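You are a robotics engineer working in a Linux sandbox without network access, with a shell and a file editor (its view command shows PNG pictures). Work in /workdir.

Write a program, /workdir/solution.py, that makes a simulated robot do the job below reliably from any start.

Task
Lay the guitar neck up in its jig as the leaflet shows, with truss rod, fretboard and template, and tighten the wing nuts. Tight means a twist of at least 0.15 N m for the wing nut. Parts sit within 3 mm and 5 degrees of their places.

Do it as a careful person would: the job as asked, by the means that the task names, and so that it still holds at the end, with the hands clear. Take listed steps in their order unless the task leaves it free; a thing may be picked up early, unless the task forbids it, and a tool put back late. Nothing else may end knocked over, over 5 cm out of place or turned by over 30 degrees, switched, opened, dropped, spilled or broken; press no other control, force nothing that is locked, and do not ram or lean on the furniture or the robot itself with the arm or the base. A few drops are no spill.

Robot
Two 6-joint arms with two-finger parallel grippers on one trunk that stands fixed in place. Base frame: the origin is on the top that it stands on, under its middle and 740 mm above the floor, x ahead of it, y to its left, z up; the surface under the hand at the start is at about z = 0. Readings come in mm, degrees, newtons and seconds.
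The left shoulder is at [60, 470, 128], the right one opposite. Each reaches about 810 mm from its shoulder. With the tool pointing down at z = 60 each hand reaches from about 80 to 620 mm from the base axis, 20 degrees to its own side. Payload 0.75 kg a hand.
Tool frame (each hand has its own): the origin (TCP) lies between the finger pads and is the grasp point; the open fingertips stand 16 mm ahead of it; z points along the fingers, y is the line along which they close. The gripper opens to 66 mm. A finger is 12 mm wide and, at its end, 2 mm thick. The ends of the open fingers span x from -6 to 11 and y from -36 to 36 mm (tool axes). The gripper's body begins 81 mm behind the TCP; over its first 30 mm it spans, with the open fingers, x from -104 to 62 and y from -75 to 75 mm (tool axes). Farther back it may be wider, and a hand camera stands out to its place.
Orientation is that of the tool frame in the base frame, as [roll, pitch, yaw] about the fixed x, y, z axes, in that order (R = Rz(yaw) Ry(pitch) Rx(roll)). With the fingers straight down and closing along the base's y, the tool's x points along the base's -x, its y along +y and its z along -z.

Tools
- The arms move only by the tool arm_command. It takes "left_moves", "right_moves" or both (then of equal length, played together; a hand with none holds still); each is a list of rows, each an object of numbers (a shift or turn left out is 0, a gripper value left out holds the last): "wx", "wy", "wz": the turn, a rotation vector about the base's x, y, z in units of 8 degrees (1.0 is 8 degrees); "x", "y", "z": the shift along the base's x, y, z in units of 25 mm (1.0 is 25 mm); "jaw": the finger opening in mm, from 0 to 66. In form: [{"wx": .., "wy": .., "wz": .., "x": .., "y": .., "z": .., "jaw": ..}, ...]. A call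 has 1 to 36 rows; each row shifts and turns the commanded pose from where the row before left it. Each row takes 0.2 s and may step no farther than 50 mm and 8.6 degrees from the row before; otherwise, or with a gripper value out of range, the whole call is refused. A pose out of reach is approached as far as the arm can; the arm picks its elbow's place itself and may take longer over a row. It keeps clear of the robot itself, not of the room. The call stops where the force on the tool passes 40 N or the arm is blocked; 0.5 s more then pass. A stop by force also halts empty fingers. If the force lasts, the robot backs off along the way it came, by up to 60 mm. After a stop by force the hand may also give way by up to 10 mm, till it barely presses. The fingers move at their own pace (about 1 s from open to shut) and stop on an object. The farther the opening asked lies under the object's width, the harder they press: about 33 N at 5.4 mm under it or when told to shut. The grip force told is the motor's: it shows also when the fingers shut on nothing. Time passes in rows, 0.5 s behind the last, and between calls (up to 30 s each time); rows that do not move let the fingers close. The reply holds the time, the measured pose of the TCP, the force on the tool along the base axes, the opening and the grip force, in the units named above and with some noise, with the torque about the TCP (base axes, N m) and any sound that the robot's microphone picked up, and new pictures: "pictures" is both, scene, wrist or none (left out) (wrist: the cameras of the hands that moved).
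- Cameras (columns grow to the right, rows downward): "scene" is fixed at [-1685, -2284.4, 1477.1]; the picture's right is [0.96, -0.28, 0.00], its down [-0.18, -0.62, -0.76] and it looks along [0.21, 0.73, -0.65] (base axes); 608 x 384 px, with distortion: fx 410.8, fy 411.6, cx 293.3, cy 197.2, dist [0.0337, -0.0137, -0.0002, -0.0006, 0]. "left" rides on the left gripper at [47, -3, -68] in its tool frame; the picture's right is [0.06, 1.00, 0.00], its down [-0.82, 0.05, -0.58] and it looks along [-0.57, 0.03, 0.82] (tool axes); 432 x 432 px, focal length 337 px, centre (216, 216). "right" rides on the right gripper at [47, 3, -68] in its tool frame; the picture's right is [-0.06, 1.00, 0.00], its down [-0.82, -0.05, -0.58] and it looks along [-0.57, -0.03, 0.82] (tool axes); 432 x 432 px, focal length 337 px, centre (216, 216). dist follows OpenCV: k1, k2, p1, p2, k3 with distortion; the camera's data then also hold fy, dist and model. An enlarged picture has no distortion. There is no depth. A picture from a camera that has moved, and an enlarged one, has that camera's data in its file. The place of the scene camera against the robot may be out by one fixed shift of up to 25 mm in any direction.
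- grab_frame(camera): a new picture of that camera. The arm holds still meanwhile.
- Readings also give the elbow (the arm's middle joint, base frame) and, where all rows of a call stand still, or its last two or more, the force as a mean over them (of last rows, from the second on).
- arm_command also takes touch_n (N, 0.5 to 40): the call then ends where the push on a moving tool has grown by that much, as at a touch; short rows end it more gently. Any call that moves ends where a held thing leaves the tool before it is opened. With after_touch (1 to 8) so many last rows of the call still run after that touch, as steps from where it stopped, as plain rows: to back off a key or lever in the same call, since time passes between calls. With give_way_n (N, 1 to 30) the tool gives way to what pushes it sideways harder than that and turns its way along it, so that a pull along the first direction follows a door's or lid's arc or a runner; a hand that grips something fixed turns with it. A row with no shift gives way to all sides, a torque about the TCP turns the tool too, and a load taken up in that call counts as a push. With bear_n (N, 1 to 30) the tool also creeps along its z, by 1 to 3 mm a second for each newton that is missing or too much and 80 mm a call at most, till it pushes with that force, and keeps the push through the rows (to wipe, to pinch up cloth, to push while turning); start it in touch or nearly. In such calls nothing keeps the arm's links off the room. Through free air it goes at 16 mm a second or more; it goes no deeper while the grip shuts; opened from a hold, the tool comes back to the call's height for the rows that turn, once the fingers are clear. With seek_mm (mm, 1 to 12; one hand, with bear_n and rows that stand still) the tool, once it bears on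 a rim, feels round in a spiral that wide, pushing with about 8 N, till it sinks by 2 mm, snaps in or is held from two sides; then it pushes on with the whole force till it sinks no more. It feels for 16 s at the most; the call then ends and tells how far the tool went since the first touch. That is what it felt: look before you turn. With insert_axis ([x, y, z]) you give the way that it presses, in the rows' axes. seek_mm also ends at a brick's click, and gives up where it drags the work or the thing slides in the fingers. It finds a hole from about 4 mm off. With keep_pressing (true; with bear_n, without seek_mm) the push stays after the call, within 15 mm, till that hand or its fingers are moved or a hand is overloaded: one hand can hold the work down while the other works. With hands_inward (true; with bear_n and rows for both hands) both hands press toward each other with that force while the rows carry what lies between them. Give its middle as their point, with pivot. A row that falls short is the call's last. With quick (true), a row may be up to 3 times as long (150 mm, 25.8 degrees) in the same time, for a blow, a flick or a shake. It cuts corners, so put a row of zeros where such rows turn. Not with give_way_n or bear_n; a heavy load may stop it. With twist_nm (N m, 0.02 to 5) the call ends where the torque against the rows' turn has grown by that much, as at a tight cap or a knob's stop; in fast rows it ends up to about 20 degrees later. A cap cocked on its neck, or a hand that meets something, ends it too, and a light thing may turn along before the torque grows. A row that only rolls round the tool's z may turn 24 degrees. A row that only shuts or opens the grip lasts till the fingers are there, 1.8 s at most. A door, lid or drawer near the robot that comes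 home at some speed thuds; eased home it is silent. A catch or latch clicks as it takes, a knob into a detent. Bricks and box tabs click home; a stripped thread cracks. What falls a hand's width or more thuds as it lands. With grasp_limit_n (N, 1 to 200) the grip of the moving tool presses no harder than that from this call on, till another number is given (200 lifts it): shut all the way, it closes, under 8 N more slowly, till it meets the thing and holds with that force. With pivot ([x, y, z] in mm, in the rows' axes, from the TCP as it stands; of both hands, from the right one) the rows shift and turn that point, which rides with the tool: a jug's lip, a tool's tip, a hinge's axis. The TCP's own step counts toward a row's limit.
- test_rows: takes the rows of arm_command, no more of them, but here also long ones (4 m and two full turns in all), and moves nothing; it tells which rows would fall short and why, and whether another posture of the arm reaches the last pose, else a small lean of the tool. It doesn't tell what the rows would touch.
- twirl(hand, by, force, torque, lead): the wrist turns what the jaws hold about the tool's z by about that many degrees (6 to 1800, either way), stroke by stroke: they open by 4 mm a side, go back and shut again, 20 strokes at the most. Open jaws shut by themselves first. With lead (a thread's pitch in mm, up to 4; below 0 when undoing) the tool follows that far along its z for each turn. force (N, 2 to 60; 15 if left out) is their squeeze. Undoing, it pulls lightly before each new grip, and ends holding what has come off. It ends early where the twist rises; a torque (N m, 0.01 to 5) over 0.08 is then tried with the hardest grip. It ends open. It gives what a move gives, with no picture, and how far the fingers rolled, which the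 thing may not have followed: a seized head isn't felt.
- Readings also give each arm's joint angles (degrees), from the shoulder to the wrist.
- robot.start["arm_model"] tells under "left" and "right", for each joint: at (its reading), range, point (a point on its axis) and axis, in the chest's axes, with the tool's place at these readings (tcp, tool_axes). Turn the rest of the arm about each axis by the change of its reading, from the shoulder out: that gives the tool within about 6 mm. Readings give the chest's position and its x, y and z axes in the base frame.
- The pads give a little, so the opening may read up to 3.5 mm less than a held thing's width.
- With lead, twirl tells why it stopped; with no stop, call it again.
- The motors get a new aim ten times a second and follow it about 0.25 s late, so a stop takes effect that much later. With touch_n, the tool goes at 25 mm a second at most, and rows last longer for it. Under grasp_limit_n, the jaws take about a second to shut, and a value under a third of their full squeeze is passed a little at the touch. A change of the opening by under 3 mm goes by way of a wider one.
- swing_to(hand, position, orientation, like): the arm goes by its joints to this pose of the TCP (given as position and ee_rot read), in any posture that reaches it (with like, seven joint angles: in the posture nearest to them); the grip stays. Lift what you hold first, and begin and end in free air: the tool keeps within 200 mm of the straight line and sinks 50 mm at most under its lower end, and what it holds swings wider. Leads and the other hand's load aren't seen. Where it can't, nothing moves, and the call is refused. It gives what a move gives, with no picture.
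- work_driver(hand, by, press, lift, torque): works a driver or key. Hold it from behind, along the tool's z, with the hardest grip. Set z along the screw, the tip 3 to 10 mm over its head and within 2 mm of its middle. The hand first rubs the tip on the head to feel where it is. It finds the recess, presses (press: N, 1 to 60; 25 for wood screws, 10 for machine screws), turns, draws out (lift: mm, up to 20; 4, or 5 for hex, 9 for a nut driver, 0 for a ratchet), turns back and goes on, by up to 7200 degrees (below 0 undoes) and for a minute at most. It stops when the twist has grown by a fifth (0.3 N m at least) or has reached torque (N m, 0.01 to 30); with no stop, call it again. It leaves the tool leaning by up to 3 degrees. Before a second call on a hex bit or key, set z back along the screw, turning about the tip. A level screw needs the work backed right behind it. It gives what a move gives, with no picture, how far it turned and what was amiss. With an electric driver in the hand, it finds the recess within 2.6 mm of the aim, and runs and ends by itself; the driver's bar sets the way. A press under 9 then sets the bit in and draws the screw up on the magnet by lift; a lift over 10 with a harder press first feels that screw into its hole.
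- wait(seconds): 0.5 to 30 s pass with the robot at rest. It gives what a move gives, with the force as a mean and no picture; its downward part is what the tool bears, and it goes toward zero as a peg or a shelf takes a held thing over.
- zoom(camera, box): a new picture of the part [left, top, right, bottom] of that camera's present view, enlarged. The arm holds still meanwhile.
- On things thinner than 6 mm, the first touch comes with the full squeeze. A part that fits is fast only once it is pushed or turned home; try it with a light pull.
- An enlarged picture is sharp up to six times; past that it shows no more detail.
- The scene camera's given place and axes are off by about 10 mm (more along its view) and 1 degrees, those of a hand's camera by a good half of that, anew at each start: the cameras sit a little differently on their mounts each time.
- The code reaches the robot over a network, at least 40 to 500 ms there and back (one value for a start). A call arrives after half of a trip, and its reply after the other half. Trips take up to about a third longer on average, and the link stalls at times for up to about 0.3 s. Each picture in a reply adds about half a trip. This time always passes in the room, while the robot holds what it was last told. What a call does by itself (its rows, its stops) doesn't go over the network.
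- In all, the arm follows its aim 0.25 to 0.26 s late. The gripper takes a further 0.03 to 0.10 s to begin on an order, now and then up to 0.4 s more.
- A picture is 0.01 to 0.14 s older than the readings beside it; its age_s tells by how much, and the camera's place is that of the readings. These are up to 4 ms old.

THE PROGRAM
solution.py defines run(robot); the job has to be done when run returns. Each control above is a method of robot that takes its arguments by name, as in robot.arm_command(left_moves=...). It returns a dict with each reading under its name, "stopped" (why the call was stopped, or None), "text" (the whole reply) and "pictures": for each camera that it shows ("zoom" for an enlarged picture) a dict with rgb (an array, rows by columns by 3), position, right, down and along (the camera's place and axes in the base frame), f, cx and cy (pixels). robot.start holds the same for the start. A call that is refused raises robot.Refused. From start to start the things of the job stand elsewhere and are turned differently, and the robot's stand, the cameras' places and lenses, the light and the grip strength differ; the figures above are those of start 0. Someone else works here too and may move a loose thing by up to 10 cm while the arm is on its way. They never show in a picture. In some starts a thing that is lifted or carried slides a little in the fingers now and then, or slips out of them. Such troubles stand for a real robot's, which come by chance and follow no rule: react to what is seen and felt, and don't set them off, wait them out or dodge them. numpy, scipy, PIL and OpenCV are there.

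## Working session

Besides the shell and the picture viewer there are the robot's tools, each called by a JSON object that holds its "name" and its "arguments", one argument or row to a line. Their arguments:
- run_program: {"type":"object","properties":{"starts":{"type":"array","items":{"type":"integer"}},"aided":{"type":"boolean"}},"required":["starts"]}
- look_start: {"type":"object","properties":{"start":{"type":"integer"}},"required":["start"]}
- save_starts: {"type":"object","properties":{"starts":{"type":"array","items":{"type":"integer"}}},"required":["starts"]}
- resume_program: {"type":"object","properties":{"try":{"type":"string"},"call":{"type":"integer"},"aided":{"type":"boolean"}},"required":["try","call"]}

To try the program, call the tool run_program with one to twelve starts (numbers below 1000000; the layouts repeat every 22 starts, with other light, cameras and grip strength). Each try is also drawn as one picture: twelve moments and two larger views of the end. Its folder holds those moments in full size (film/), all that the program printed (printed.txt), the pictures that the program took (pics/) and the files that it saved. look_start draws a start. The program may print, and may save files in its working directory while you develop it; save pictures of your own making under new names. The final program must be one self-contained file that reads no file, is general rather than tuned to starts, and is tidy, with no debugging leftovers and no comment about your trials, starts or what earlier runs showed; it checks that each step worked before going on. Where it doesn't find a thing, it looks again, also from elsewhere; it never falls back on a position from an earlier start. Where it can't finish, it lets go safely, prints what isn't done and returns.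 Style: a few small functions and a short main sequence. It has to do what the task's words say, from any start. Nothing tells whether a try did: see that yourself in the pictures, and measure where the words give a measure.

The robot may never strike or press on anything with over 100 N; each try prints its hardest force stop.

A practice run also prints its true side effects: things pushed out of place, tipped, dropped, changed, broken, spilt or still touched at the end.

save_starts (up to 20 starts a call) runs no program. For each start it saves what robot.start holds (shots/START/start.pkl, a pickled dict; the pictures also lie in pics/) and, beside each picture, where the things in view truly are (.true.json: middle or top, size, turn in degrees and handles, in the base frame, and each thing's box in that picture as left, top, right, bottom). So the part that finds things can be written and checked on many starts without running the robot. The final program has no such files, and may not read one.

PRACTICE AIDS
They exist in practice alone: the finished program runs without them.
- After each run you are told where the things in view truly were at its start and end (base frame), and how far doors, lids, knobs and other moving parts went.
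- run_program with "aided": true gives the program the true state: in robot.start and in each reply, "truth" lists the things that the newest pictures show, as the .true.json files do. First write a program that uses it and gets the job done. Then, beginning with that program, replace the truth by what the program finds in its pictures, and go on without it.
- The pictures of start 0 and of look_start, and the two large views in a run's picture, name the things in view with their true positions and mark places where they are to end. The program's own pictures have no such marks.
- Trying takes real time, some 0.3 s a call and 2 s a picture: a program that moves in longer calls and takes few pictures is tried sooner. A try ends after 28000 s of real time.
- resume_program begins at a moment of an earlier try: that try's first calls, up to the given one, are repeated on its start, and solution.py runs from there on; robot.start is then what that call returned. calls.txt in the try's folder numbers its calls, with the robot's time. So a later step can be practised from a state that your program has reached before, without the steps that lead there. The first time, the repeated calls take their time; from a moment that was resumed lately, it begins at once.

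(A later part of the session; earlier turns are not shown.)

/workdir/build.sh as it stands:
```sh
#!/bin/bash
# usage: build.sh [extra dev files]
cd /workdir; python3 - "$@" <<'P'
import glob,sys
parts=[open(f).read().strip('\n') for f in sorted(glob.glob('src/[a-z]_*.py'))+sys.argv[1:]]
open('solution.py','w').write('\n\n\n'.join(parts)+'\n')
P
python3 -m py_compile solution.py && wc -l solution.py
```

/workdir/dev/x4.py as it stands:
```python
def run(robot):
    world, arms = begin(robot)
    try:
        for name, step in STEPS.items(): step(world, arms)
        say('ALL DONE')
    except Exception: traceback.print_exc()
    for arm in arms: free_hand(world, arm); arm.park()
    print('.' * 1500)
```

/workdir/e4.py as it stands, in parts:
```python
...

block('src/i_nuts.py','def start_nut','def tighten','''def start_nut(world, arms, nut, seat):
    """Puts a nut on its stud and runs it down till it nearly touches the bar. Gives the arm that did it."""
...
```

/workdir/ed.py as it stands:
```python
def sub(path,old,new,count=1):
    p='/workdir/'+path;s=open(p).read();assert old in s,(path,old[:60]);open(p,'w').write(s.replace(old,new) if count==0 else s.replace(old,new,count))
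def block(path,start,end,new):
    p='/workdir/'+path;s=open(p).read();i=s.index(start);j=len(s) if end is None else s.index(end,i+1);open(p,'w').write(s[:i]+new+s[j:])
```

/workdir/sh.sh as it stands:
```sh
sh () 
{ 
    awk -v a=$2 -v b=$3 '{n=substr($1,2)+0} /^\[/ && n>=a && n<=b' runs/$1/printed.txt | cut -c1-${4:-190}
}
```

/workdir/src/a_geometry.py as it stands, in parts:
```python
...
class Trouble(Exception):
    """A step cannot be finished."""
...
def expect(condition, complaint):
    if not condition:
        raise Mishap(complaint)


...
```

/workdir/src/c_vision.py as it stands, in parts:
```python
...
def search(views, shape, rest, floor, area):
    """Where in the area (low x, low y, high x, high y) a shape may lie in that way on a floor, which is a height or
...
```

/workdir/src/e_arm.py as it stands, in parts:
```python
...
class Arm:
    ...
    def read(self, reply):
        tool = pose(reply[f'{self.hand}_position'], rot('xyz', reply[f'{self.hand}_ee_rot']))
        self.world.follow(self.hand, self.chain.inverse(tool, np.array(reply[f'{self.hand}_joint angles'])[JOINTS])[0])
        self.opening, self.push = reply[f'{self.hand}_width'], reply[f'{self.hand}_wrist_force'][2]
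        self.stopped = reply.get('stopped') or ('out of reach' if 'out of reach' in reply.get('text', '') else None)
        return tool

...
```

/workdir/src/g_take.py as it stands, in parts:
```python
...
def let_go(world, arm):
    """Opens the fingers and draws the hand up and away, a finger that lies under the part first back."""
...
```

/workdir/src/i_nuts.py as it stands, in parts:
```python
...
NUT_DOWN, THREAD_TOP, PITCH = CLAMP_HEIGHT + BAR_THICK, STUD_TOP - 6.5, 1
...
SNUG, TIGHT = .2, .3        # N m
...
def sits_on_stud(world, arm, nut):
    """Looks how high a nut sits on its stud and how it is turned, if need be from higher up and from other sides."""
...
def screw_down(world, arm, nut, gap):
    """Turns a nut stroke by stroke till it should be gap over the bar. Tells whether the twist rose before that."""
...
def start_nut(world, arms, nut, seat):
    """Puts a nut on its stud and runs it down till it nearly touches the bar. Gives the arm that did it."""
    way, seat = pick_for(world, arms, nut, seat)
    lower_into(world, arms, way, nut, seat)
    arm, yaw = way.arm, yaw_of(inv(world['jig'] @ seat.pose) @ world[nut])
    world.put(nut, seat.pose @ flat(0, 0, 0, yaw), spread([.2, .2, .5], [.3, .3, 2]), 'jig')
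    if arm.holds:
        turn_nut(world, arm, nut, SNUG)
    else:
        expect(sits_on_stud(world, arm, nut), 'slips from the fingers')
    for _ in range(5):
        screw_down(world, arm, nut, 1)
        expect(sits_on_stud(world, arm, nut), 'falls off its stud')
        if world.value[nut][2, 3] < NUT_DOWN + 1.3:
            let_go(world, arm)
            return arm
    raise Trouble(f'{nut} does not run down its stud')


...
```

```bash
cd /workdir; python3 - <<'P'
import re,glob
for d in sorted(glob.glob('runs/029_start*')+glob.glob('runs/030_start*')):
    L=open(d+'/printed.txt').read().split('\n'); out=[]; turns=0; last=None; stage='S'
    for l in L:
        if m:=re.search(r'TURN (nut \d) (\S+) (\w+) z (\S+)',l): turns+=1; last=(m[3][0],m[4])
        elif m:=re.search(r'ON STUD (nut \d) (\w+) z (\S+).*?tilt (\d+)',l):
            out.append(f"{turns}{last[0] if last else ''}{last[1] if last else ''}>{m[3]}/{m[4]}"); turns=0; last=None
        elif m:=re.search(r'CHECKPOINT (started|TIGHT)',l): out.append('|' if m[1]=='started' else '||')
    s=' '.join(out); print(d[5:], s[:s.find('||')] if '||' in s else s)
P
```

```text
029_start24 11F0.6>0.7/0 | 11F0.6>0.2/0 | 11F0.6>-0.4/0 | 8T2.3>1.6/0 1F1.0>1.4/0 1F0.9>0.9/0 | 0>1.0/0 3T-0.1>-0.1/0 1T-0.2>-0.6/0 
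029_start25 11F0.6>-0.4/0 | 11F0.6>-0.1/0 | 11F0.6>-0.1/0 | 11F0.7>0.3/0 | 0>-0.1/0 1T-0.7>0.3/0 1T0.2>-0.1/0 
029_start26 11F0.6>0.2/0 | 11F0.6>-0.2/0 | 11F0.6>-0.4/0 | 11F0.6>0.2/0 | 0>-0.2/0 1T-0.6>0.8/0 1T0.7>-0.1/0 
029_start27 11F0.6>0.3/0 | 11F0.6>-0.2/0 | 5F3.6>2.7/0 4F0.5>1.1/0 | 5F3.6>4.9/0 8F0.7>0.6/1 | 0>-1.5/1 4T-3.1>-0.8/0 1T-1.0>-1.2/0 
029_start28 11F0.6>0.2/0 | 11F0.6>-0.1/0 | 11F0.6>0.2/0 | 11F0.6>0.2/0 | 0>-0.3/0 1T-0.7>-0.4/0 1T-0.5>-0.5/0 
029_start34 11F0.6>-0.0/0 | 11F0.6>0.3/0 | 11F0.6>-0.9/0 | 4T4.5>3.9/0 3T2.4>2.4/0 1T2.3>2.3/0 2F0.9>1.2/0 | 0>2.1/0 2T1.4>0.4/0 1F0.2>-0.1/0 2T-1.0>-1.0/0 1T-1.1>-0.4/0 1T-0.5>-0.5/0 1T-0.6>-1.0/0 
029_start35 11F0.6>0.2/0 | 11F0.6>0.1/0 | 11F0.6>0.2/0 | 11F0.6>0.2/0 | 0>-0.0/0 1T-0.5>-0.0/0 1T-0.1>-0.5/0 
029_start42 11F0.7>-0.4/0 | 11F0.6>-0.1/0 | 11F0.6>0.5/0 | 11F0.6>-0.1/0 | 0>-1.3/0 1T-1.8>0.3/0 1T0.2>-0.9/0 
030_start29 4F4.1>3.8/0 6F0.6>0.2/0 | 11F0.6>-0.2/0 | 11F0.6>-0.1/0 | 11F0.7>0.3/0 | 0>0.3/0 1T-0.2>-0.2/0 1T-0.3>-0.3/0 
030_start30 11F0.6>0.3/0 | 11F0.6>-0.1/0 | 11F0.6>0.2/0 | 10T1.6>0.9/0 | 0>1.0/0 3T-0.0>-0.0/0 1F-0.2>0.3/0 1F-0.4>-0.4/0 1T-0.9>0.1/0 1T0.0>-0.3/0 
030_start31 11F0.5>-0.2/0 | 11F0.6>0.6/0 | 11F0.6>1.0/0 | 9T2.0>1.0/0 | 0>0.9/0 2T0.1>-0.4/1 1T-0.5>1.1/1 
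030_start32 11F0.6>-0.2/0 | 11F0.6>-0.4/0 | 11F0.5>-0.3/0 | 11F0.6>-0.1/0 | 0>0.5/0 1T-0.1>-0.4/0 1T-0.5>-0.3/0 
030_start33 3F4.6>5.0/0 8F0.7>2.1/0 3F0.7>-1.2/4 | 6T3.1>2.7/3 1T2.5>2.5/3 3T1.5>1.9/2 1T1.8>1.9/2 1T1.9>1.5/2
030_start36 11F0.6>0.3/0 | 11F0.6>0.3/0 | 11F0.6>1.3/0 1F0.8>-0.6/2 | 11F0.7>0.6/0 | 0>-0.3/0 1T-0.5>-0.0/0 1T-0.2>-0.2/0 
030_start37 7F2.6>2.3/0 2F1.0>0.6/0 | 11F0.6>-0.3/0 | 11T1.1>0.5/0 | 4F4.1>4.1/0 6F0.8>0.8/0 | 0>0.7/0 3T-0.5>-0.4/1 1T-0.5>0.3/1 
030_start38 11F0.6>0.3/0 | 11F0.6>-0.1/0 | 11F0.6>-0.6/0 | 11F0.6>0.2/0 | 0>-0.3/0 1T-0.7>-0.0/0 1T-0.1>-0.1/0 
030_start39 11F0.6>0.2/0 | 11F0.6>0.5/0 | 11F0.6>0.2/0 | 11F0.6>0.3/0 | 0>-0.3/0 1T-0.7>-0.3/0 1T-0.4>-0.4/0 
030_start40 11F0.6>0.3/0 | 11F0.6>0.2/0 | 11F0.6>0.6/0 | 6T3.6>2.7/0 2T2.1>2.4/0 1T2.3>1.9/0 3F0.5>0.6/0 | 0>0.2/0 2T-0.6>0.8/1 1T0.8>0.3/1 
030_start41 11F0.7>-0.0/0 | 11F0.6>-0.2/0 | 3F4.6>4.6/0 3F2.9>2.1/0 2F0.9>0.8/0 | 8T2.5>1.9/0 2F1.0>0.6/0 | 0>1.8/0 5T-0.5>-0.1/1 1T-0.2>-0.7/1 
030_start43 11F0.6>0.6/0 | 11F0.6>0.6/0 | 11F0.6>0.1/0 | 11F0.6>-0.6/0 | 0>0.2/0 1T-0.2>0.5/0 1T0.4>-0.2/0 
```

```bash
cd /workdir; python3 - <<'P'
from ed import *
sub('src/i_nuts.py','''        screw_down(world, arm, nut, 1)
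        expect(sits_on_stud(world, arm, nut), 'falls off its stud')
        if world.value[nut][2, 3] < NUT_DOWN + 1.3:
            let_go(world, arm)
            return arm
    raise Trouble(f'{nut} does not run down its stud')
''','''        screw_down(world, arm, nut, 1.5)
        expect(sits_on_stud(world, arm, nut), 'falls off its stud')
        if world.value[nut][2, 3] < NUT_DOWN + 2:
            break
    let_go(world, arm)
    return arm
''')
P
. ./sh.sh; sh 030_start31 78 139 200 | grep -v "jaw" | cut -c1-175; sed -n 78,135p src/b_shapes.py
```

```text
[79 134s] settle left [ 0.18  0.53  0.26  0.03 -0.2   0.1 ] lag [-0.25  0.46  0.16 -0.24  0.19 -0.4 ]
[80 136s] lower 8.8 tool [475.61 147.7   32.25] give [-0.17 -0.11 -1.25 -0.    0.16 -0.03] F [2.1, -0.7, 1.5] M [0.11, 0.02, -0.13] w 24.6
[80 136s] close in True [ 0.51  0.42 -0.77 -0.3   0.05 -0.1 ]
[82 140s] lift 45.0 tool [476.11 147.16  70.93] give [ -5.01   0.32 -22.45   1.5    1.98   0.01] F [1.6, -0.9, -5.3] M [-0.1, -0.01, -0.06] w 5.4
[82 140s] TAKEN rod
[83 140s] look left jig:0.76 rod:1.00 board:0.94 rod in hand moved [-0.16 -0.18 -1.14  1.04  1.2  -0.18]
[83 140s]     TRUE rod [473.0, 150.0, 56.0] yaw -93.0 tilt 1 z [51.0, 62.0] est (475.7,148.8,51.6 yaw -93.45 tilt 2.29)
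[85 143s] look left jig:1.00 neck:1.00 rod:1.00 board:1.00 rod in hand moved [-0.03 -0.04 -0.86  0.26 -0.26 -0.  ]
[85 143s]     TRUE rod [367.0, 56.0, 118.0] yaw -90.0 tilt 0 z [113.0, 122.0] est (369.1,55.5,114.2 yaw -90.14 tilt 2.02)
[87 145s] look left jig:1.00 neck:1.00 rod:1.00 rod in hand moved [-0.04 -0.09 -1.21  0.12  0.08 -0.03]
[87 145s]     TRUE rod [369.0, 58.0, 66.0] yaw -90.0 tilt 2 z [58.0, 75.0] est (370.8,56.8,64.2 yaw -90.18 tilt 0.31)
[89 147s] relook right jig:0.84 neck:1.00 board:0.09 bar 0:1.00 bar 1:1.00 rod in hand moved [-0.01  0.    0.    0.    0.    0.  ]
[90 147s] look right jig:0.82 neck:0.84 rod:1.00 board:1.00 bar 1:1.00 rod in hand moved [ 0.57 -0.08  1.88  0.07 -0.68 -0.04]
[90 147s]     TRUE rod [369.0, 58.0, 66.0] yaw -90.0 tilt 2 z [58.0, 74.0] est (370.8,57.3,62.3 yaw -90.17 tilt 0.62)
[91 150s] settle left [-0.65 -0.01  0.65 -0.03 -0.21 -0.27] lag [-0.37  0.69 -0.12 -0.08  0.39 -0.29]
[92 150s] look left jig:1.00 neck:1.00 rod:1.00 rod in hand moved [-0.02  0.03 -0.35  0.03  0.06  0.04]
[92 150s]     TRUE rod [368.0, 56.0, 50.0] yaw -90.0 tilt 1 z [44.0, 56.0] est (370.3,56.0,46.0 yaw -90.05 tilt 0.40)
[93 150s] look right jig:0.89 neck:0.84 rod:1.00 bar 1:1.00 rod in hand moved [-0.27  0.04 -0.22  0.03 -0.14  0.01]
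[93 150s]     TRUE rod [368.0, 56.0, 50.0] yaw -90.0 tilt 1 z [44.0, 56.0] est (370.3,55.7,46.3 yaw -90.07 tilt 0.41)
[98 159s] settle left [ 0.27  1.7  -1.32  0.28  0.24  0.17] lag [-0.15  0.62  0.3  -0.32  0.01 -0.15]
[99 161s] lower 9.3 tool [369.07  52.89  57.72] give [-0.29 -0.7   5.17 -0.33 -0.22 -0.08] F [1.5, -1.4, 9.5] M [0.31, 0.12, -0.04] w 5.4
[99 161s] INSERT rod False [ 1.69 -0.33  9.32  0.35 -0.48 -0.17]
[100 163s] lift 25.0 tool [369.03  52.05  80.21] give [ -5.39   1.27 -19.46   1.7    1.53   0.15] F [0.3, -1.0, -4.9] M [-0.06, -0.07, 0.05] w 5.4
[101 163s] look left jig:1.00 neck:0.86 rod:1.00 rod in hand moved [-0.11 -0.14 -1.65  0.23  1.91 -0.12]
[101 163s]     TRUE rod [367.0, 54.0, 65.0] yaw -90.0 tilt 2 z [58.0, 72.0] est (369.0,53.6,63.4 yaw -90.15 tilt 1.66)
[103 164s] relook right jig:0.85 neck:0.95 board:0.14 bar 0:1.00 bar 1:1.00 rod in hand moved [-0.    0.    0.01  0.    0.    0.  ]
[104 164s] look right jig:0.84 neck:0.79 rod:1.00 bar 1:1.00 rod in hand moved [-0.19 -0.03 -0.66  0.12 -1.77 -0.07]
[104 164s]     TRUE rod [367.0, 54.0, 66.0] yaw -90.0 tilt 2 z [59.0, 73.0] est (369.0,53.4,64.0 yaw -90.11 tilt 0.38)
[105 167s] settle left [-0.32 -0.16 -1.09  0.03  0.1  -0.23] lag [-0.16  0.52  0.27 -0.4   0.08  0.08]
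[106 167s] look left jig:1.00 neck:1.00 rod:1.00 rod in hand moved [-0.13  0.09 -0.1  -0.09 -0.1   0.1 ]
[106 167s]     TRUE rod [368.0, 57.0, 48.0] yaw -90.0 tilt 2 z [42.0, 54.0] est (369.7,56.1,46.7 yaw -90.15 tilt 0.01)
[107 167s] look right jig:0.79 neck:0.78 rod:1.00 bar 1:1.00 rod in hand moved [ 0.13 -0.34  1.72  0.01 -0.11 -0.02]
[107 167s]     TRUE rod [367.0, 57.0, 48.0] yaw -90.0 tilt 2 z [41.0, 54.0] est (369.4,56.2,44.8 yaw -90.12 tilt 0.11)
[110 173s] settle left [-0.21  0.08  0.27  0.03  0.19  0.07] lag [-0.16  0.6   0.23 -0.37  0.01 -0.19]
[111 175s] lower 7.7 tool [369.56  54.41  57.39] give [-0.38 -0.26  4.68 -0.11 -0.1   0.07] F [2.3, -1.3, 10.3] M [0.29, 0.12, -0.02] w 5.4
[112 192s] NOTE arm_command None the left tool went since the first touch: [1.3, 1.4, 0.0]
[112 192s] SOUGHT tool [370.68  55.79  57.21] give [0. 0. 0. 0. 0. 0.] F [0.1, 2.5, 8.6] M [0.08, 0.18, -0.38] w 5.4
[112 192s] INSERT rod False [-1.07  0.75  9.46 -0.11 -0.06  1.73]
[113 194s] lift 25.0 tool [369.57  55.01  74.5 ] give [ -6.46   1.3  -24.62   1.79   1.46   0.37] F [0.5, -1.3, -5.0] M [-0.07, -0.08, 0.04] w 5.4
[114 194s] look left jig:0.39 neck:0.76 rod:1.00 rod in hand moved [ 0.03  0.4  -0.35 -0.27  0.26  0.47]
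[114 194s]     TRUE rod [368.0, 57.0, 60.0] yaw -88.0 tilt 2 z [53.0, 67.0] est (369.5,56.3,57.6 yaw -88.73 tilt 0.53)
[116 195s] relook right jig:0.83 neck:0.98 board:0.13 bar 0:1.00 bar 1:1.00 rod in hand moved [0.02 0.   0.03 0.   0.01 0.  ]
[117 195s] look right jig:0.84 neck:0.86 rod:1.00 board:1.00 bar 1:1.00 rod in hand moved [-0.82  0.03 -0.3  -0.06 -0.04 -0.01]
[117 195s]     TRUE rod [368.0, 57.0, 61.0] yaw -88.0 tilt 2 z [54.0, 68.0] est (369.6,55.6,57.8 yaw -88.69 tilt 0.52)
[119 199s] settle left [-1.   -0.17 -0.03  0.03 -0.24 -0.23] lag [-0.34  0.79 -0.11 -0.16  0.29 -0.21]
[120 199s] look left jig:1.00 neck:1.00 rod:1.00 rod in hand moved [ 0.26 -0.03 -0.24 -0.02  0.3  -0.13]
[120 199s]     TRUE rod [369.0, 58.0, 49.0] yaw -90.0 tilt 1 z [43.0, 54.0] est (371.2,56.8,46.9 yaw -89.80 tilt 0.52)
[121 199s] look right jig:0.86 neck:0.83 rod:1.00 bar 1:1.00 rod in hand moved [ 0.25 -0.15  0.9  -0.04 -0.03 -0.03]
[121 199s]     TRUE rod [369.0, 58.0, 49.0] yaw -90.0 tilt 1 z [43.0, 54.0] est (371.1,57.1,45.9 yaw -89.76 tilt 0.48)
[123 203s] settle left [-0.17  0.22 -0.51  0.26 -0.18 -0.01] lag [-0.34  0.62  0.15 -0.06  0.12 -0.3 ]
[124 205s] lower 8.5 tool [370.8   55.37  57.42] give [-0.02 -0.2   4.96 -0.27 -0.05 -0.1 ] F [1.4, -1.6, 12.0] M [0.33, 0.17, -0.11] w 5.4
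[124 205s] INSERT rod False [ 0.49  0.05  9.62 -0.07 -0.46 -0.09]
[125 206s] lift 25.0 tool [371.47  54.7   79.33] give [ -4.73   1.45 -20.03   1.99   1.65   0.13] F [0.2, -0.5, -4.6] M [-0.08, -0.02, -0.01] w 5.4
[126 206s] look left jig:1.00 neck:1.00 rod:1.00 rod in hand moved [-0.01  0.16 -0.49  0.13  0.63 -0.17]
[126 206s]     TRUE rod [369.0, 56.0, 64.0] yaw -90.0 tilt 1 z [60.0, 69.0] est (371.3,55.6,62.1 yaw -90.05 tilt 0.99)
[128 208s] relook right jig:0.84 neck:1.00 board:0.14 bar 0:1.00 bar 1:1.00 rod in hand moved [-0.01 -0.    0.02  0.    0.   -0.  ]
[129 208s] look right jig:0.85 neck:0.80 rod:1.00 board:1.00 bar 1:1.00 rod in hand moved [-0.19 -0.   -0.08 -0.01 -0.66 -0.03]
[129 208s]     TRUE rod [370.0, 56.0, 65.0] yaw -90.0 tilt 1 z [60.0, 70.0] est (371.3,55.4,62.1 yaw -90.03 tilt 0.66)
[130 211s] settle left [-0.34 -0.42 -0.19  0.05  0.36  0.19] lag [-0.29  0.39  0.53 -0.34 -0.28 -0.38]
[131 211s] look left jig:1.00 neck:1.00 rod:1.00 rod in hand moved [ 0.01 -0.01 -0.31 -0.    0.09  0.  ]
[131 211s]     TRUE rod [369.0, 58.0, 49.0] yaw -90.0 tilt 2 z [44.0, 54.0] est (371.3,57.1,47.1 yaw -90.42 tilt 0.22)
[132 211s] look right jig:0.88 neck:0.78 rod:1.00 bar 1:1.00 rod in hand moved [ 0.24 -0.14  0.71 -0.03  0.06  0.01]
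[132 211s]     TRUE rod [369.0, 58.0, 49.0] yaw -90.0 tilt 2 z [44.0, 54.0] est (371.2,57.3,46.4 yaw -90.42 tilt 0.27)
[136 218s] settle left [-0.06 -0.06 -0.06  0.23  0.05 -0.09] lag [-0.26  0.57  0.27 -0.16  0.07 -0.19]
[137 220s] lower 8.1 tool [370.49  55.05  57.59] give [-0.26 -0.89  5.19 -0.11 -0.02  0.05] F [0.0, 1.0, 8.1] M [0.19, 0.09, -0.05] w 5.4
[138 237s] NOTE arm_command None the left tool went since the first touch: [-0.5, -0.5, 0.1]
[138 237s] SOUGHT tool [370.01  54.51  57.73] give [0. 0. 0. 0. 0. 0.] F [6.7, -5.1, 6.7] M [0.2, 0.09, -0.34] w 5.5
[138 237s] INSERT rod False [ 1.56 -0.58 10.1   0.56 -0.53  1.81]
[139 239s] lift 25.0 tool [367.3   55.84  77.2 ] give [ -8.1    3.48 -22.53   2.36   2.09   0.14] F [0.7, -0.4, -3.7] M [-0.05, -0.09, -0.09] w 5.4
[139 239s] MISHAP Mishap does not go in in lower_into < put_in < fit_rod < persist < run < <module> < _run_code < _run_module_as_main


JIG_TOP, NECK_THICK, HEAD_THICK, BOARD_THICK, BAR_THICK, BLOCK_THICK, REST_TOP = 17.8, 21.8, 15.8, 6, 16, 18, 12
STUD_TOP, PIN_LENGTH = 74.5, 26
STUDS = [(-205, 46), (-205, -46), (-5, 46), (-5, -46)]
PIN_HOLES = [(-302.5, 16), (82.5, -14)]
PEGS = [(165.5, 0), (243.5, 10)]
NECK_X, BOARD_X, TEMPLATE_X = 2.4, -93, 229.5
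INLAYS = [(199, 222, 19, -14.9), (131.35, 151.7, 19.6, -15.6), (71.1, 89.6, 20.4, -17.2), (17.6, 34, 20.9, -17.7),
          (-30.2, -15.5, 21.4, -18.2), (-92.2, -79.9, 21.9, -18.6), (-144.4, -134, 22.4, -19.5),
          (-174.3, -165.25, 22.6, -19), (-201.1, -193, 22.9, -19.4)]
TEMPLATE = [(-86, -23), (-74, -23.7), (-40, -35.8), (24, -18.6), (78.5, -1.2), (86.2, 10.6), (72, 23), (22, 24.8),
            (-28, 30.7), (-46, 34.2), (-64, 26.2), (-86, 23.2)]
WING = [(7, 2), (12, 5), (17, 13.5), (16.5, 18), (11.5, 18), (5, 10)]
HUB = (7.1, 9.9, 3.1)


def jig_shape():
    s = Shape()
    s.slab(rectangle(0, 0, 699.8, 124.4), 0, JIG_TOP - .8, 'wood')
    s.solid(rectangle(0, 0, 699.8, 124.4), 0, JIG_TOP)
    stops = [(338.5, 0, 15.6, 40), (-335.9, 0, 19.8, 40)]
    stops += [(x, y * side, 30, width) for x, y, width in ((-290.1, 37.3, 15.5), (100, 35.4, 18.8)) for side in (1, -1)]
    for stop in stops:
        s.lump(rectangle(*stop), JIG_TOP, JIG_TOP + 8.3, 'red')
    for x, y in STUDS:
        s.cylinder((x, y, JIG_TOP + 6), (x, y, STUD_TOP - 2), 3, 'steel')
        s.outline(circle(x, y, 2.8, 10), STUD_TOP - .6, 'steel', depth=-9)
        s.outline(circle(x, y, 7), JIG_TOP + 2, 'steel', depth=-2)
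    s.paint_rims('wood', 70)
    s.paint_rims('red', 30, 5, 7, 2)
    return s


def neck_shape():
    s = Shape()
    shaft = [(-327.5, -28.9), (142.5, -24.45), (142.5, 24.45), (-327.5, 28.9)]
    head = [(142.5, -24.45), (167.4, -42), (327.5, -42), (327.5, 42), (167.4, 42), (142.5, 24.45)]
    s.slab(shaft, 0, NECK_THICK, 'maple')
    s.slab(head, 0, HEAD_THICK, 'teal', skip=[5])
    s.solid(shaft, 0, NECK_THICK)
    s.solid(head, 0, HEAD_THICK)
    slot = [(-309.2, 5.3), (-282.1, 5.3), (-282.1, 3.65), (123.5, 3.65)]
    s.outline([(x, -y) for x, y in slot] + slot[::-1], NECK_THICK, 'maple', HOLE)
    for x, y in PIN_HOLES:
        s.outline(circle(x, y, 3.33), NECK_THICK, 'maple', HOLE)
    for x, y in PEGS:
        s.cylinder((x, y, HEAD_THICK + 1), (x, y, 25), 3, 'steel')
        s.outline(circle(x, y, 3, 10), 25, 'steel', depth=-9)
    s.paint_rims('maple', 50, 5)
    s.paint_rims('teal', 30, 5)
    return s


def rod_shape():
    s = Shape()
    s.lump(rectangle(12, 0, 404, 5.6), 0, 8.6, 'blue', skip=[3])
    s.outline(rectangle(0, 4.3, 5.6, 8.6), 214, 'blue', depth=-24, skip=[0, 2], frame=rot('xz', [90, 90]))
```

```bash
cd /workdir; sed -n 135,142p src/b_shapes.py; python3 - <<'P'
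import re,glob
for d in sorted(glob.glob('runs/029_start*')+glob.glob('runs/030_start*')):
    L=open(d+'/printed.txt').read().split('\n'); out=[]
    for i,l in enumerate(L):
        if m:=re.search(r'(INSERT|SEATED) rod (\w+) \[(.*)\]',l):
            v=[float(x) for x in m[3].split()]
            s='s' if any('SOUGHT' in k for k in L[i-2:i]) else ''
            out.append(f"{m[1][0]}{s}{m[2][0]}({v[0]:.1f},{v[1]:.1f},{v[2]:.1f},p{v[4]:.1f},y{v[5]:.1f})")
    print(d[5:],' '.join(out))
P
```

```text
    s.outline(rectangle(0, 4.3, 5.6, 8.6), 214, 'blue', depth=-24, skip=[0, 2], frame=rot('xz', [90, 90]))
    s.cylinder((-213, 0, 4.5), (-191, 0, 4.5), 4.4, 'brass')
    s.outline(circle(0, 4.5, 4.4), -214, 'brass', depth=24, frame=rot('xz', [90, 90]))
    s.paint_rims('blue', 60, 2.8, 9)
    s.paint([(x, 0, 8.6) for x in (-209, -202, -195)], 'bench', -5)
    s.paint([(x, 0, 8.6) for x in (-209, -202, -195, 220, 226)], 'blue', -3)
    s.paint([(x, 0, 8.6) for x in (-220, -226, 220, 226)], 'bench', 2)
    return s
029_start24 IT(0.9,0.1,6.5,p-0.2,y0.2) ST(0.6,-0.0,0.1,p-0.0,y0.3)
029_start25 IT(0.5,-1.0,7.4,p-0.1,y-0.1) ST(-0.0,0.4,0.0,p-0.0,y0.3)
029_start26 IT(0.7,-0.4,5.4,p-0.1,y-0.1) ST(0.0,-0.2,-0.0,p-0.0,y0.3)
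029_start27 IT(1.0,-0.3,4.8,p-0.2,y-0.0) ST(0.1,0.1,0.0,p-0.0,y0.2)
029_start28 IT(0.2,-0.2,7.1,p-0.1,y0.2) ST(-0.0,0.6,0.1,p-0.0,y0.3)
029_start34 IF(-0.6,1.0,11.0,p0.1,y0.1) IsF(2.5,-6.8,13.1,p-0.6,y-0.2) IF(1.9,-2.3,12.5,p-0.1,y0.1) IsF(-0.8,-2.6,10.9,p-0.5,y-0.8) IT(0.6,-0.2,7.6,p-0.1,y0.0) ST(0.3,0.2,0.1,p-0.0,y0.3)
029_start35 IT(-0.3,-0.1,6.5,p-0.0,y0.1) SF(0.0,0.4,5.0,p1.4,y0.1) ST(-0.0,0.3,0.0,p-0.0,y0.4)
029_start42 IT(0.1,-0.1,6.6,p-0.0,y0.0) ST(0.4,0.2,0.1,p-0.0,y0.2)
030_start29 IT(0.4,-0.1,5.7,p-0.0,y0.2) ST(0.0,-0.4,-0.0,p-0.0,y0.0)
030_start30 IT(0.5,0.5,7.2,p0.3,y0.1) ST(-0.1,0.3,0.0,p-0.0,y0.3)
030_start31 IF(1.7,-0.3,9.3,p-0.5,y-0.2) IsF(-1.1,0.8,9.5,p-0.1,y1.7) IF(0.5,0.1,9.6,p-0.5,y-0.1) IsF(1.6,-0.6,10.1,p-0.5,y1.8) IT(-0.1,-0.0,6.1,p0.1,y0.2) ST(0.4,0.1,0.1,p-0.0,y0.2)
030_start32 IT(0.5,0.2,6.3,p0.1,y0.2) ST(0.5,-0.2,0.1,p-0.0,y0.3)
030_start33 IT(0.4,-0.7,5.9,p0.1,y0.3) ST(0.5,0.7,0.1,p-0.0,y-0.2)
030_start36 IT(0.8,1.1,6.7,p-0.2,y-0.1) SF(0.0,0.3,4.9,p1.0,y0.0) ST(-0.0,0.1,0.0,p-0.0,y0.3)
030_start37 IT(0.1,0.0,6.9,p0.2,y0.1) ST(0.2,0.1,0.0,p-0.0,y0.3)
030_start38 IT(0.7,0.4,6.7,p0.1,y0.1) ST(0.0,-0.2,-0.0,p-0.0,y0.1)
030_start39 IT(0.6,0.2,6.9,p-0.0,y0.3) ST(0.5,0.0,0.1,p-0.0,y0.2)
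030_start40 IF(0.3,-0.6,9.3,p-0.2,y0.1) IsF(2.2,1.0,10.6,p-0.2,y0.2) IF(0.0,-0.3,10.4,p-0.3,y-0.2) IsF(1.9,-1.5,10.9,p-0.3,y1.5) IT(1.8,-0.2,7.8,p-0.1,y-0.2) ST(1.0,-1.0,0.1,p-0.0,y-0.0)
030_start41 IT(0.8,-0.3,6.8,p-0.1,y0.2) ST(0.4,0.1,0.1,p-0.0,y0.2)
030_start43 IT(0.5,-0.4,7.3,p0.0,y-0.1) ST(0.4,0.1,0.1,p-0.0,y0.2)
```

```bash
cd /workdir; python3 - <<'P'
import re,glob
for d in sorted(glob.glob('runs/029_start*')+glob.glob('runs/030_start*')):
    L=open(d+'/printed.txt').read().split('\n'); out=[]
    for i,l in enumerate(L):
        if 'TAKEN rod' in l:
            k=next(k for k in L[i::-1] if ' jaw 0 ' in k); t=re.search(r'tool \[(.*?)\]',k)[1].split()
            e=next(k for k in L[i::-1] if 'TRUE rod' in k); z=re.search(r'est \(\S+?,\S+?,(\S+)',e)[1]
            out.append(f"\n      TAKE tip {float(t[2])-16.5:.1f} rod {z}:")
        if m:=re.search(r'(INSERT) rod (\w+) \[(.*)\]',l):
            v=[float(x) for x in m[3].split()]
            t=re.search(r'tool \[(.*?)\]',L[i-1])[1].split(); F=re.search(r'F \[(.*?)\] M \[(.*?)\]',L[i-1])
            out.append(f"{m[2][0]}(h {v[2]:.1f} tip {float(t[2])-16.5:.1f} Fz {F[1].split()[2]})")
    print(d[5:],' '.join(out).strip('\n'))
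P
```

```text
029_start24       TAKE tip 16.3 rod 12.0: T(h 6.5 tip 40.8 Fz 6.1)
029_start25       TAKE tip 15.8 rod 12.0: T(h 7.4 tip 40.1 Fz 11.2)
029_start26       TAKE tip 16.5 rod 12.0: T(h 5.4 tip 41.0 Fz 3.9)
029_start27       TAKE tip 17.0 rod 12.0: T(h 4.8 tip 40.9 Fz 2.0)
029_start28       TAKE tip 15.2 rod 12.1: T(h 7.1 tip 40.9 Fz 5.4)
029_start34       TAKE tip 11.5 rod 12.0: F(h 11.0 tip 40.7 Fz 11.4) F(h 13.1 tip 40.5 Fz 4.0) F(h 12.5 tip 40.9 Fz 12.7) F(h 10.9 tip 40.7 Fz 5.4) 
      TAKE tip 15.2 rod 12.9: T(h 7.6 tip 40.7 Fz 9.2)
029_start35       TAKE tip 15.1 rod 12.0: T(h 6.5 tip 40.5 Fz 5.6)
029_start42       TAKE tip 14.8 rod 12.0: T(h 6.6 tip 40.2 Fz 9.4)
030_start29       TAKE tip 16.3 rod 12.0: T(h 5.7 tip 41.2 Fz 1.8)
030_start30       TAKE tip 16.2 rod 12.0: T(h 7.2 tip 41.1 Fz 8.5)
030_start31       TAKE tip 14.9 rod 12.0: F(h 9.3 tip 41.2 Fz 9.5) F(h 9.5 tip 40.7 Fz 8.6) F(h 9.6 tip 40.9 Fz 12.0) F(h 10.1 tip 41.2 Fz 6.7) 
      TAKE tip 17.1 rod 12.4: T(h 6.1 tip 40.8 Fz 5.8)
030_start32       TAKE tip 14.6 rod 12.0: T(h 6.3 tip 41.5 Fz 0.9)
030_start33       TAKE tip 15.7 rod 12.0: T(h 5.9 tip 40.6 Fz 5.2)
030_start36       TAKE tip 15.9 rod 12.0: T(h 6.7 tip 40.9 Fz 1.5)
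030_start37       TAKE tip 16.2 rod 12.0: T(h 6.9 tip 41.0 Fz 6.2)
030_start38       TAKE tip 15.6 rod 12.0: T(h 6.7 tip 40.8 Fz 6.1)
030_start39       TAKE tip 14.9 rod 12.0: T(h 6.9 tip 40.1 Fz 5.6)
030_start40       TAKE tip 14.3 rod 12.0: F(h 9.3 tip 41.0 Fz 11.6) F(h 10.6 tip 40.7 Fz 9.1) F(h 10.4 tip 41.1 Fz 12.0) F(h 10.9 tip 41.1 Fz 5.5) 
      TAKE tip 15.8 rod 13.2: T(h 7.8 tip 41.1 Fz 11.6)
030_start41       TAKE tip 14.8 rod 12.0: T(h 6.8 tip 40.4 Fz 6.3)
030_start43       TAKE tip 14.2 rod 12.0: T(h 7.3 tip 39.5 Fz 7.7)
```

```bash
cd /workdir; python3 - <<'P'
import re,glob,collections,numpy as np
R=collections.defaultdict(list)
for d in sorted(glob.glob('runs/029_start*')+glob.glob('runs/030_start*')):
    L=open(d+'/printed.txt').read().split('\n')
    for i,l in enumerate(L):
        if m:=re.search(r'TAKEN (\w+)',l):
            k=next(k for k in L[i::-1] if 'close in True' in k); v=[float(x) for x in re.search(r'True \[(.*?)\]',k)[1].split()]
            R[m[1]].append(v[:3])
for k,v in R.items():
    v=np.array(v); print(k,len(v),'mean',v.mean(0).round(2),'sd',v.std(0).round(2),'z range',v[:,2].min(),v[:,2].max())
print(np.array(R['rod'])[:,2])
P
. ./sh.sh; grep -n "TAKEN rod" runs/029_start34/printed.txt | head -1; sh 029_start34 60 90 200 | grep -v TRUE | head -24
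```

```text
neck 20 mean [-0.08 -0.22  0.48] sd [0.42 0.69 0.86] z range -2.14 1.92
rod 23 mean [ 0.18  0.2  -0.2 ] sd [0.58 0.62 0.89] z range -2.35 1.0
pin 60 mean [-0.02 -0.12  0.39] sd [0.67 0.72 0.7 ] z range -1.03 1.91
board 20 mean [0.1  0.28 0.18] sd [0.45 0.49 0.88] z range -1.82 1.77
template 20 mean [ 0.33 -0.33  0.45] sd [0.53 0.53 0.71] z range -0.83 1.85
bar 56 mean [-0.18  0.19  0.26] sd [0.72 0.83 0.92] z range -2.26 2.32
nut 99 mean [0.2  0.07 0.1 ] sd [0.78 0.79 0.4 ] z range -1.71 1.87
[ 0.02  1.    0.37  0.75 -0.33 -2.35 -1.56  0.01  0.08  0.6   0.2  -0.77
  0.89 -1.14  0.25  0.41  0.77 -0.11 -0.02 -0.16 -1.15 -0.39 -1.99]
65:[66 103s] TAKEN rod
[60 95s] jaw 24 tool [463.44 120.73 140.35] give [-3.1  -0.29 -8.32  0.49  1.02  0.09] F [-6.9, 6.0, -3.0] M [0.07, -0.05, 0.07] w 24.2
[62 96s] look left jig:1.00 rod:0.84 board:1.00
[63 98s] settle left [-0.42 -0.28  1.3  -0.09 -0.2  -0.04] lag [-0.35  0.54 -0.2  -0.14  0.36 -0.33]
[64 100s] lower 7.8 tool [465.79 121.89  30.69] give [-1.54  0.77 -2.81 -0.    0.1   0.11] F [2.2, -0.4, 1.8] M [0.04, -0.01, -0.1] w 24.2
[64 100s] close in True [-1.15  1.15 -2.35 -0.28 -0.11  0.21]
[65 101s] jaw 0 tool [463.98 123.14  27.99] give [-3.32  2.06 -5.53  0.49  0.71  0.13] F [-5.0, 6.0, 0.3] M [-0.14, -0.1, -0.11] w 5.4
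[66 103s] lift 45.0 tool [463.52 124.17  65.55] give [ -6.19   1.95 -24.61   1.74   2.16  -0.04] F [-0.9, 0.9, -4.7] M [-0.05, -0.04, -0.02] w 5.4
[66 103s] TAKEN rod
[67 103s] look left jig:1.00 rod:1.00 board:0.95 rod in hand moved [-0.37  0.06 -1.91 -1.33  1.14 -0.18]
[69 106s] look left jig:1.00 neck:1.00 rod:0.87 rod in hand moved [ 0.01  0.04 -0.97 -0.14 -1.05 -0.05]
[71 108s] look left jig:0.98 neck:1.00 rod:0.94 rod in hand moved [-0.03  0.07 -0.96 -0.36  0.79  0.04]
[73 110s] relook right jig:0.90 neck:0.77 board:0.12 template:1.00 bar 0:1.00 rod in hand moved [-0.02  0.    0.   -0.   -0.   -0.  ]
[74 110s] look right jig:0.76 neck:0.78 rod:0.93 board:1.00 bar 0:1.00 rod in hand moved [-0.68 -0.09  1.91 -0.13 -1.23 -0.07]
[75 112s] settle left [ 0.26  0.6   2.3   0.   -0.19  0.09] lag [-0.35  0.82 -0.24  0.01  0.26 -0.46]
[76 112s] look left jig:0.75 neck:0.98 rod:1.00 rod in hand moved [ 0.12  0.08 -0.51 -0.04  0.2   0.04]
[77 112s] look right jig:0.90 neck:0.86 rod:1.00 bar 0:1.00 rod in hand moved [-0.16 -0.06  0.28  0.02 -0.24 -0.03]
[82 121s] settle left [-1.48 -0.15  1.28  0.01 -0.07 -0.05] lag [-0.23  0.7  -0.04 -0.24  0.1  -0.22]
[83 122s] lower 6.7 tool [369.07  57.2   57.24] give [0.34 0.48 5.57 0.11 0.13 0.13] F [2.1, -1.4, 11.4] M [0.13, 0.1, -0.03] w 5.4
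[83 122s] INSERT rod False [-0.57  1.04 11.04 -0.16  0.1   0.15]
[84 124s] lift 25.0 tool [368.76  57.39  79.16] give [ -5.64   2.21 -19.91   2.01   1.83  -0.09] F [1.5, -0.7, -4.7] M [0.01, 0.02, 0.02] w 5.4
[85 124s] look left jig:1.00 neck:1.00 rod:1.00 rod in hand moved [-0.18  0.03 -0.77  0.3   0.83 -0.01]
[87 126s] relook right jig:0.82 neck:0.98 board:0.16 template:1.00 bar 0:1.00 rod in hand moved [-0.02  0.   -0.03 -0.   -0.01 -0.  ]
[88 126s] look right jig:0.85 neck:0.87 rod:1.00 board:1.00 bar 0:1.00 rod in hand moved [-1.27  0.08 -2.13 -0.09 -1.15 -0.04]
```

```bash
cd /workdir; sed -i "s/'.' \* 1500/'.' * 2400/" dev/x4.py; sed -n '/^def start_nut/,/^def tighten/p' src/i_nuts.py; ./build.sh && python3 dev/fake.py 0; python3 dev/fake.py 1; ./build.sh dev/dbg.py dev/x4.py
```

```text
def start_nut(world, arms, nut, seat):
    """Puts a nut on its stud and runs it down till it nearly touches the bar. Gives the arm that did it."""
    way, seat = pick_for(world, arms, nut, seat)
    lower_into(world, arms, way, nut, seat)
    arm, yaw = way.arm, yaw_of(inv(world['jig'] @ seat.pose) @ world[nut])
    world.put(nut, seat.pose @ flat(0, 0, 0, yaw), spread([.2, .2, .5], [.3, .3, 2]), 'jig')
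    if arm.holds:
        turn_nut(world, arm, nut, SNUG)
    else:
        expect(sits_on_stud(world, arm, nut), 'slips from the fingers')
    for _ in range(5):
        screw_down(world, arm, nut, 1.5)
        expect(sits_on_stud(world, arm, nut), 'falls off its stud')
        if world.value[nut][2, 3] < NUT_DOWN + 2:
            break
    let_go(world, arm)
    return arm


def tighten(world, arms, arm, nut):
1959 solution.py
2099 solution.py
```

{"name": "run_program", "arguments": {
  "starts": [45,46,47,48,49,50,51,52,53,54,55,56],
  "aided": true
}}

```text
start 45: the program ran to its end; ended at 1535 s after 860 calls; force stops 0; side effects: none; picture: runs/031_start45/film.png
truly, at the start (base frame, mm): routed neck blank middle [225.0, 77.0, 13.0], turned -92.0 degrees; truss rod middle [475.0, 302.0, 17.0], turned -92.0 degrees; drilled fretboard middle [538.0, 299.0, 15.0], turned -92.0 degrees; peghead template middle [497.0, -190.0, 15.0], turned -89.0 degrees; clamp bar middle [506.0, -12.0, 8.0], turned -96.0 degrees; clamp bar middle [513.0, -65.0, 8.0], turned -90.0 degrees; template rest middle [498.0, -189.0, 6.0], turned -89.0 degrees; pin block middle [395.0, -306.0, 9.0], turned -97.0 degrees; fretboard rest middle [513.0, 300.0, 6.0], turned -92.0 degrees; leaflet middle [696.0, 141.0, 133.0], turned -91.0 degrees
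truly, at the end (base frame, mm): routed neck blank middle [368.0, 113.0, 31.0], turned -90.0 degrees; locating pin middle [383.0, 415.0, 43.0], turned 97.0 degrees; drilled fretboard middle [367.0, 206.0, 43.0], turned -90.0 degrees; peghead template middle [367.0, -117.0, 37.0], turned -90.0 degrees; clamp bar middle [368.0, 319.0, 54.0], turned -90.0 degrees; clamp bar middle [367.0, 120.0, 54.0], turned -91.0 degrees; wing nut middle [322.0, 320.0, 71.0], turned 173.0 degrees; wing nut middle [322.0, 120.0, 71.0], turned 124.0 degrees; wing nut middle [414.0, 320.0, 71.0], turned 116.0 degrees; pin block middle [396.0, -304.0, 9.0], turned -96.0 degrees; fretboard rest middle [513.0, 300.0, 6.0], turned -92.0 degrees; string pack middle [318.0, -660.0, 9.0], turned -93.0 degrees; upper cross brace middle [368.0, 655.0, 8.0], turned 0.0 degrees
] M [0.03, -0.04, 0.05] w 53.5
[859 1533s] CHECKPOINT TIGHT nut 0 True cpu 60
[859 1533s] ALL DONE
...............................................................................................................................................................................................................................................................................................................................................................................................................................................................................................................................................................................................................................................................................................................................................................................................................................................................................................................................................................................................................................................................................................................................................................................................................................................................................................................................................................................................................................................................................................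.................................................................................................................................................................................................................................................................................................................................................................................................................................................................................................................................................................................................................................................................................................................................................................................................................................................................................................................................................................................................

start 46: the program ran to its end; ended at 1305 s after 714 calls; force stops 0; side effects: none; picture: runs/031_start46/film.png
truly, at the start (base frame, mm): routed neck blank middle [227.0, -76.0, 13.0], turned -87.0 degrees; truss rod middle [459.0, 142.0, 17.0], turned -90.0 degrees; drilled fretboard middle [522.0, 142.0, 15.0], turned -90.0 degrees; peghead template middle [495.0, -343.0, 15.0], turned -87.0 degrees; clamp bar middle [514.0, -152.0, 8.0], turned -87.0 degrees; clamp bar middle [553.0, -213.0, 8.0], turned 101.0 degrees; fretboard rest middle [497.0, 142.0, 6.0], turned -90.0 degrees; pin block middle [365.0, -433.0, 9.0], turned -89.0 degrees; leaflet middle [698.0, 72.0, 133.0], turned -89.0 degrees
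truly, at the end (base frame, mm): routed neck blank middle [368.0, -37.0, 31.0], turned -90.0 degrees; locating pin middle [383.0, 266.0, 43.0], turned -47.0 degrees; drilled fretboard middle [368.0, 57.0, 43.0], turned -90.0 degrees; peghead template middle [368.0, -267.0, 37.0], turned -90.0 degrees; clamp bar middle [368.0, 171.0, 54.0], turned 90.0 degrees; clamp bar middle [368.0, -29.0, 54.0], turned 90.0 degrees; wing nut middle [322.0, -30.0, 71.0], turned -58.0 degrees; wing nut middle [322.0, 170.0, 71.0], turned -88.0 degrees; pin block middle [367.0, -433.0, 9.0], turned -90.0 degrees; upper cross brace middle [368.0, 505.0, 8.0], turned 0.0 degrees; lower cross brace middle [368.0, 555.0, 8.0], turned 0.0 degrees; template rest middle [496.0, -342.0, 6.0], turned -87.0 degrees; straight brace middle [518.0, 520.0, 8.0], turned -90.0 degrees; fretboard rest middle [497.0, 141.0, 6.0], turned -90.0 degrees
 M [-0.08, -0.06, 0.07] w 53.9
[713 1302s] CHECKPOINT TIGHT nut 3 True cpu 51
[713 1302s] ALL DONE
........................................................................................................................................................................................................................................................................................................................................................................................................................................................................................................................................................................................................................................................................................................................................................................................................................................................................................................................................................................................................................................................................................................................................................................................................................................................................................................................................................................................................................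........................................................................................................................................................................................................................................................................................................................................................................................................................................................................................................................................................................................................................................................................................................................................................................................................................................................................................................................................................................................................................................................................

start 47: the program ran to its end; ended at 1031 s after 725 calls; force stops 0; side effects: none; picture: runs/031_start47/film.png
truly, at the start (base frame, mm): routed neck blank middle [174.0, -31.0, 13.0], turned -95.0 degrees; truss rod middle [474.0, 229.0, 17.0], turned -93.0 degrees; locating pin middle [298.0, -360.0, 22.0], turned 93.0 degrees; locating pin middle [341.0, -358.0, 22.0], turned 93.0 degrees; drilled fretboard middle [537.0, 226.0, 15.0], turned -93.0 degrees; peghead template middle [554.0, -281.0, 15.0], turned -76.0 degrees; clamp bar middle [510.0, -55.0, 8.0], turned -93.0 degrees; clamp bar middle [514.0, -125.0, 8.0], turned 78.0 degrees; fretboard rest middle [512.0, 227.0, 6.0], turned -93.0 degrees; pin block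 middle [320.0, -359.0, 9.0], turned -87.0 degrees; template rest middle [555.0, -280.0, 6.0], turned -76.0 degrees; leaflet middle [692.0, 71.0, 133.0], turned -90.0 degrees
truly, at the end (base frame, mm): routed neck blank middle [368.0, 63.0, 31.0], turned -90.0 degrees; truss rod middle [368.0, 161.0, 39.0], turned -90.0 degrees; locating pin middle [298.0, -360.0, 22.0], turned 93.0 degrees; locating pin middle [341.0, -358.0, 22.0], turned 93.0 degrees; drilled fretboard middle [537.0, 226.0, 15.0], turned -93.0 degrees; peghead template middle [554.0, -281.0, 15.0], turned -76.0 degrees; clamp bar middle [510.0, -55.0, 8.0], turned -93.0 degrees; clamp bar middle [514.0, -125.0, 8.0], turned 78.0 degrees; pin block middle [320.0, -359.0, 9.0], turned -87.0 degrees; lower cross brace middle [368.0, 655.0, 8.0], turned 0.0 degrees; fretboard rest middle [512.0, 227.0, 6.0], turned -93.0 degrees; template rest middle [555.0, -280.0, 6.0], turned -76.0 degrees; string pack middle [318.0, -710.0, 9.0], turned -93.0 degrees
give [ -4.85  -0.25 -14.6    1.02   1.79  -0.21] F [0.4, 0.0, -3.7] M [-0.06, -0.03, -0.03] w 24.0
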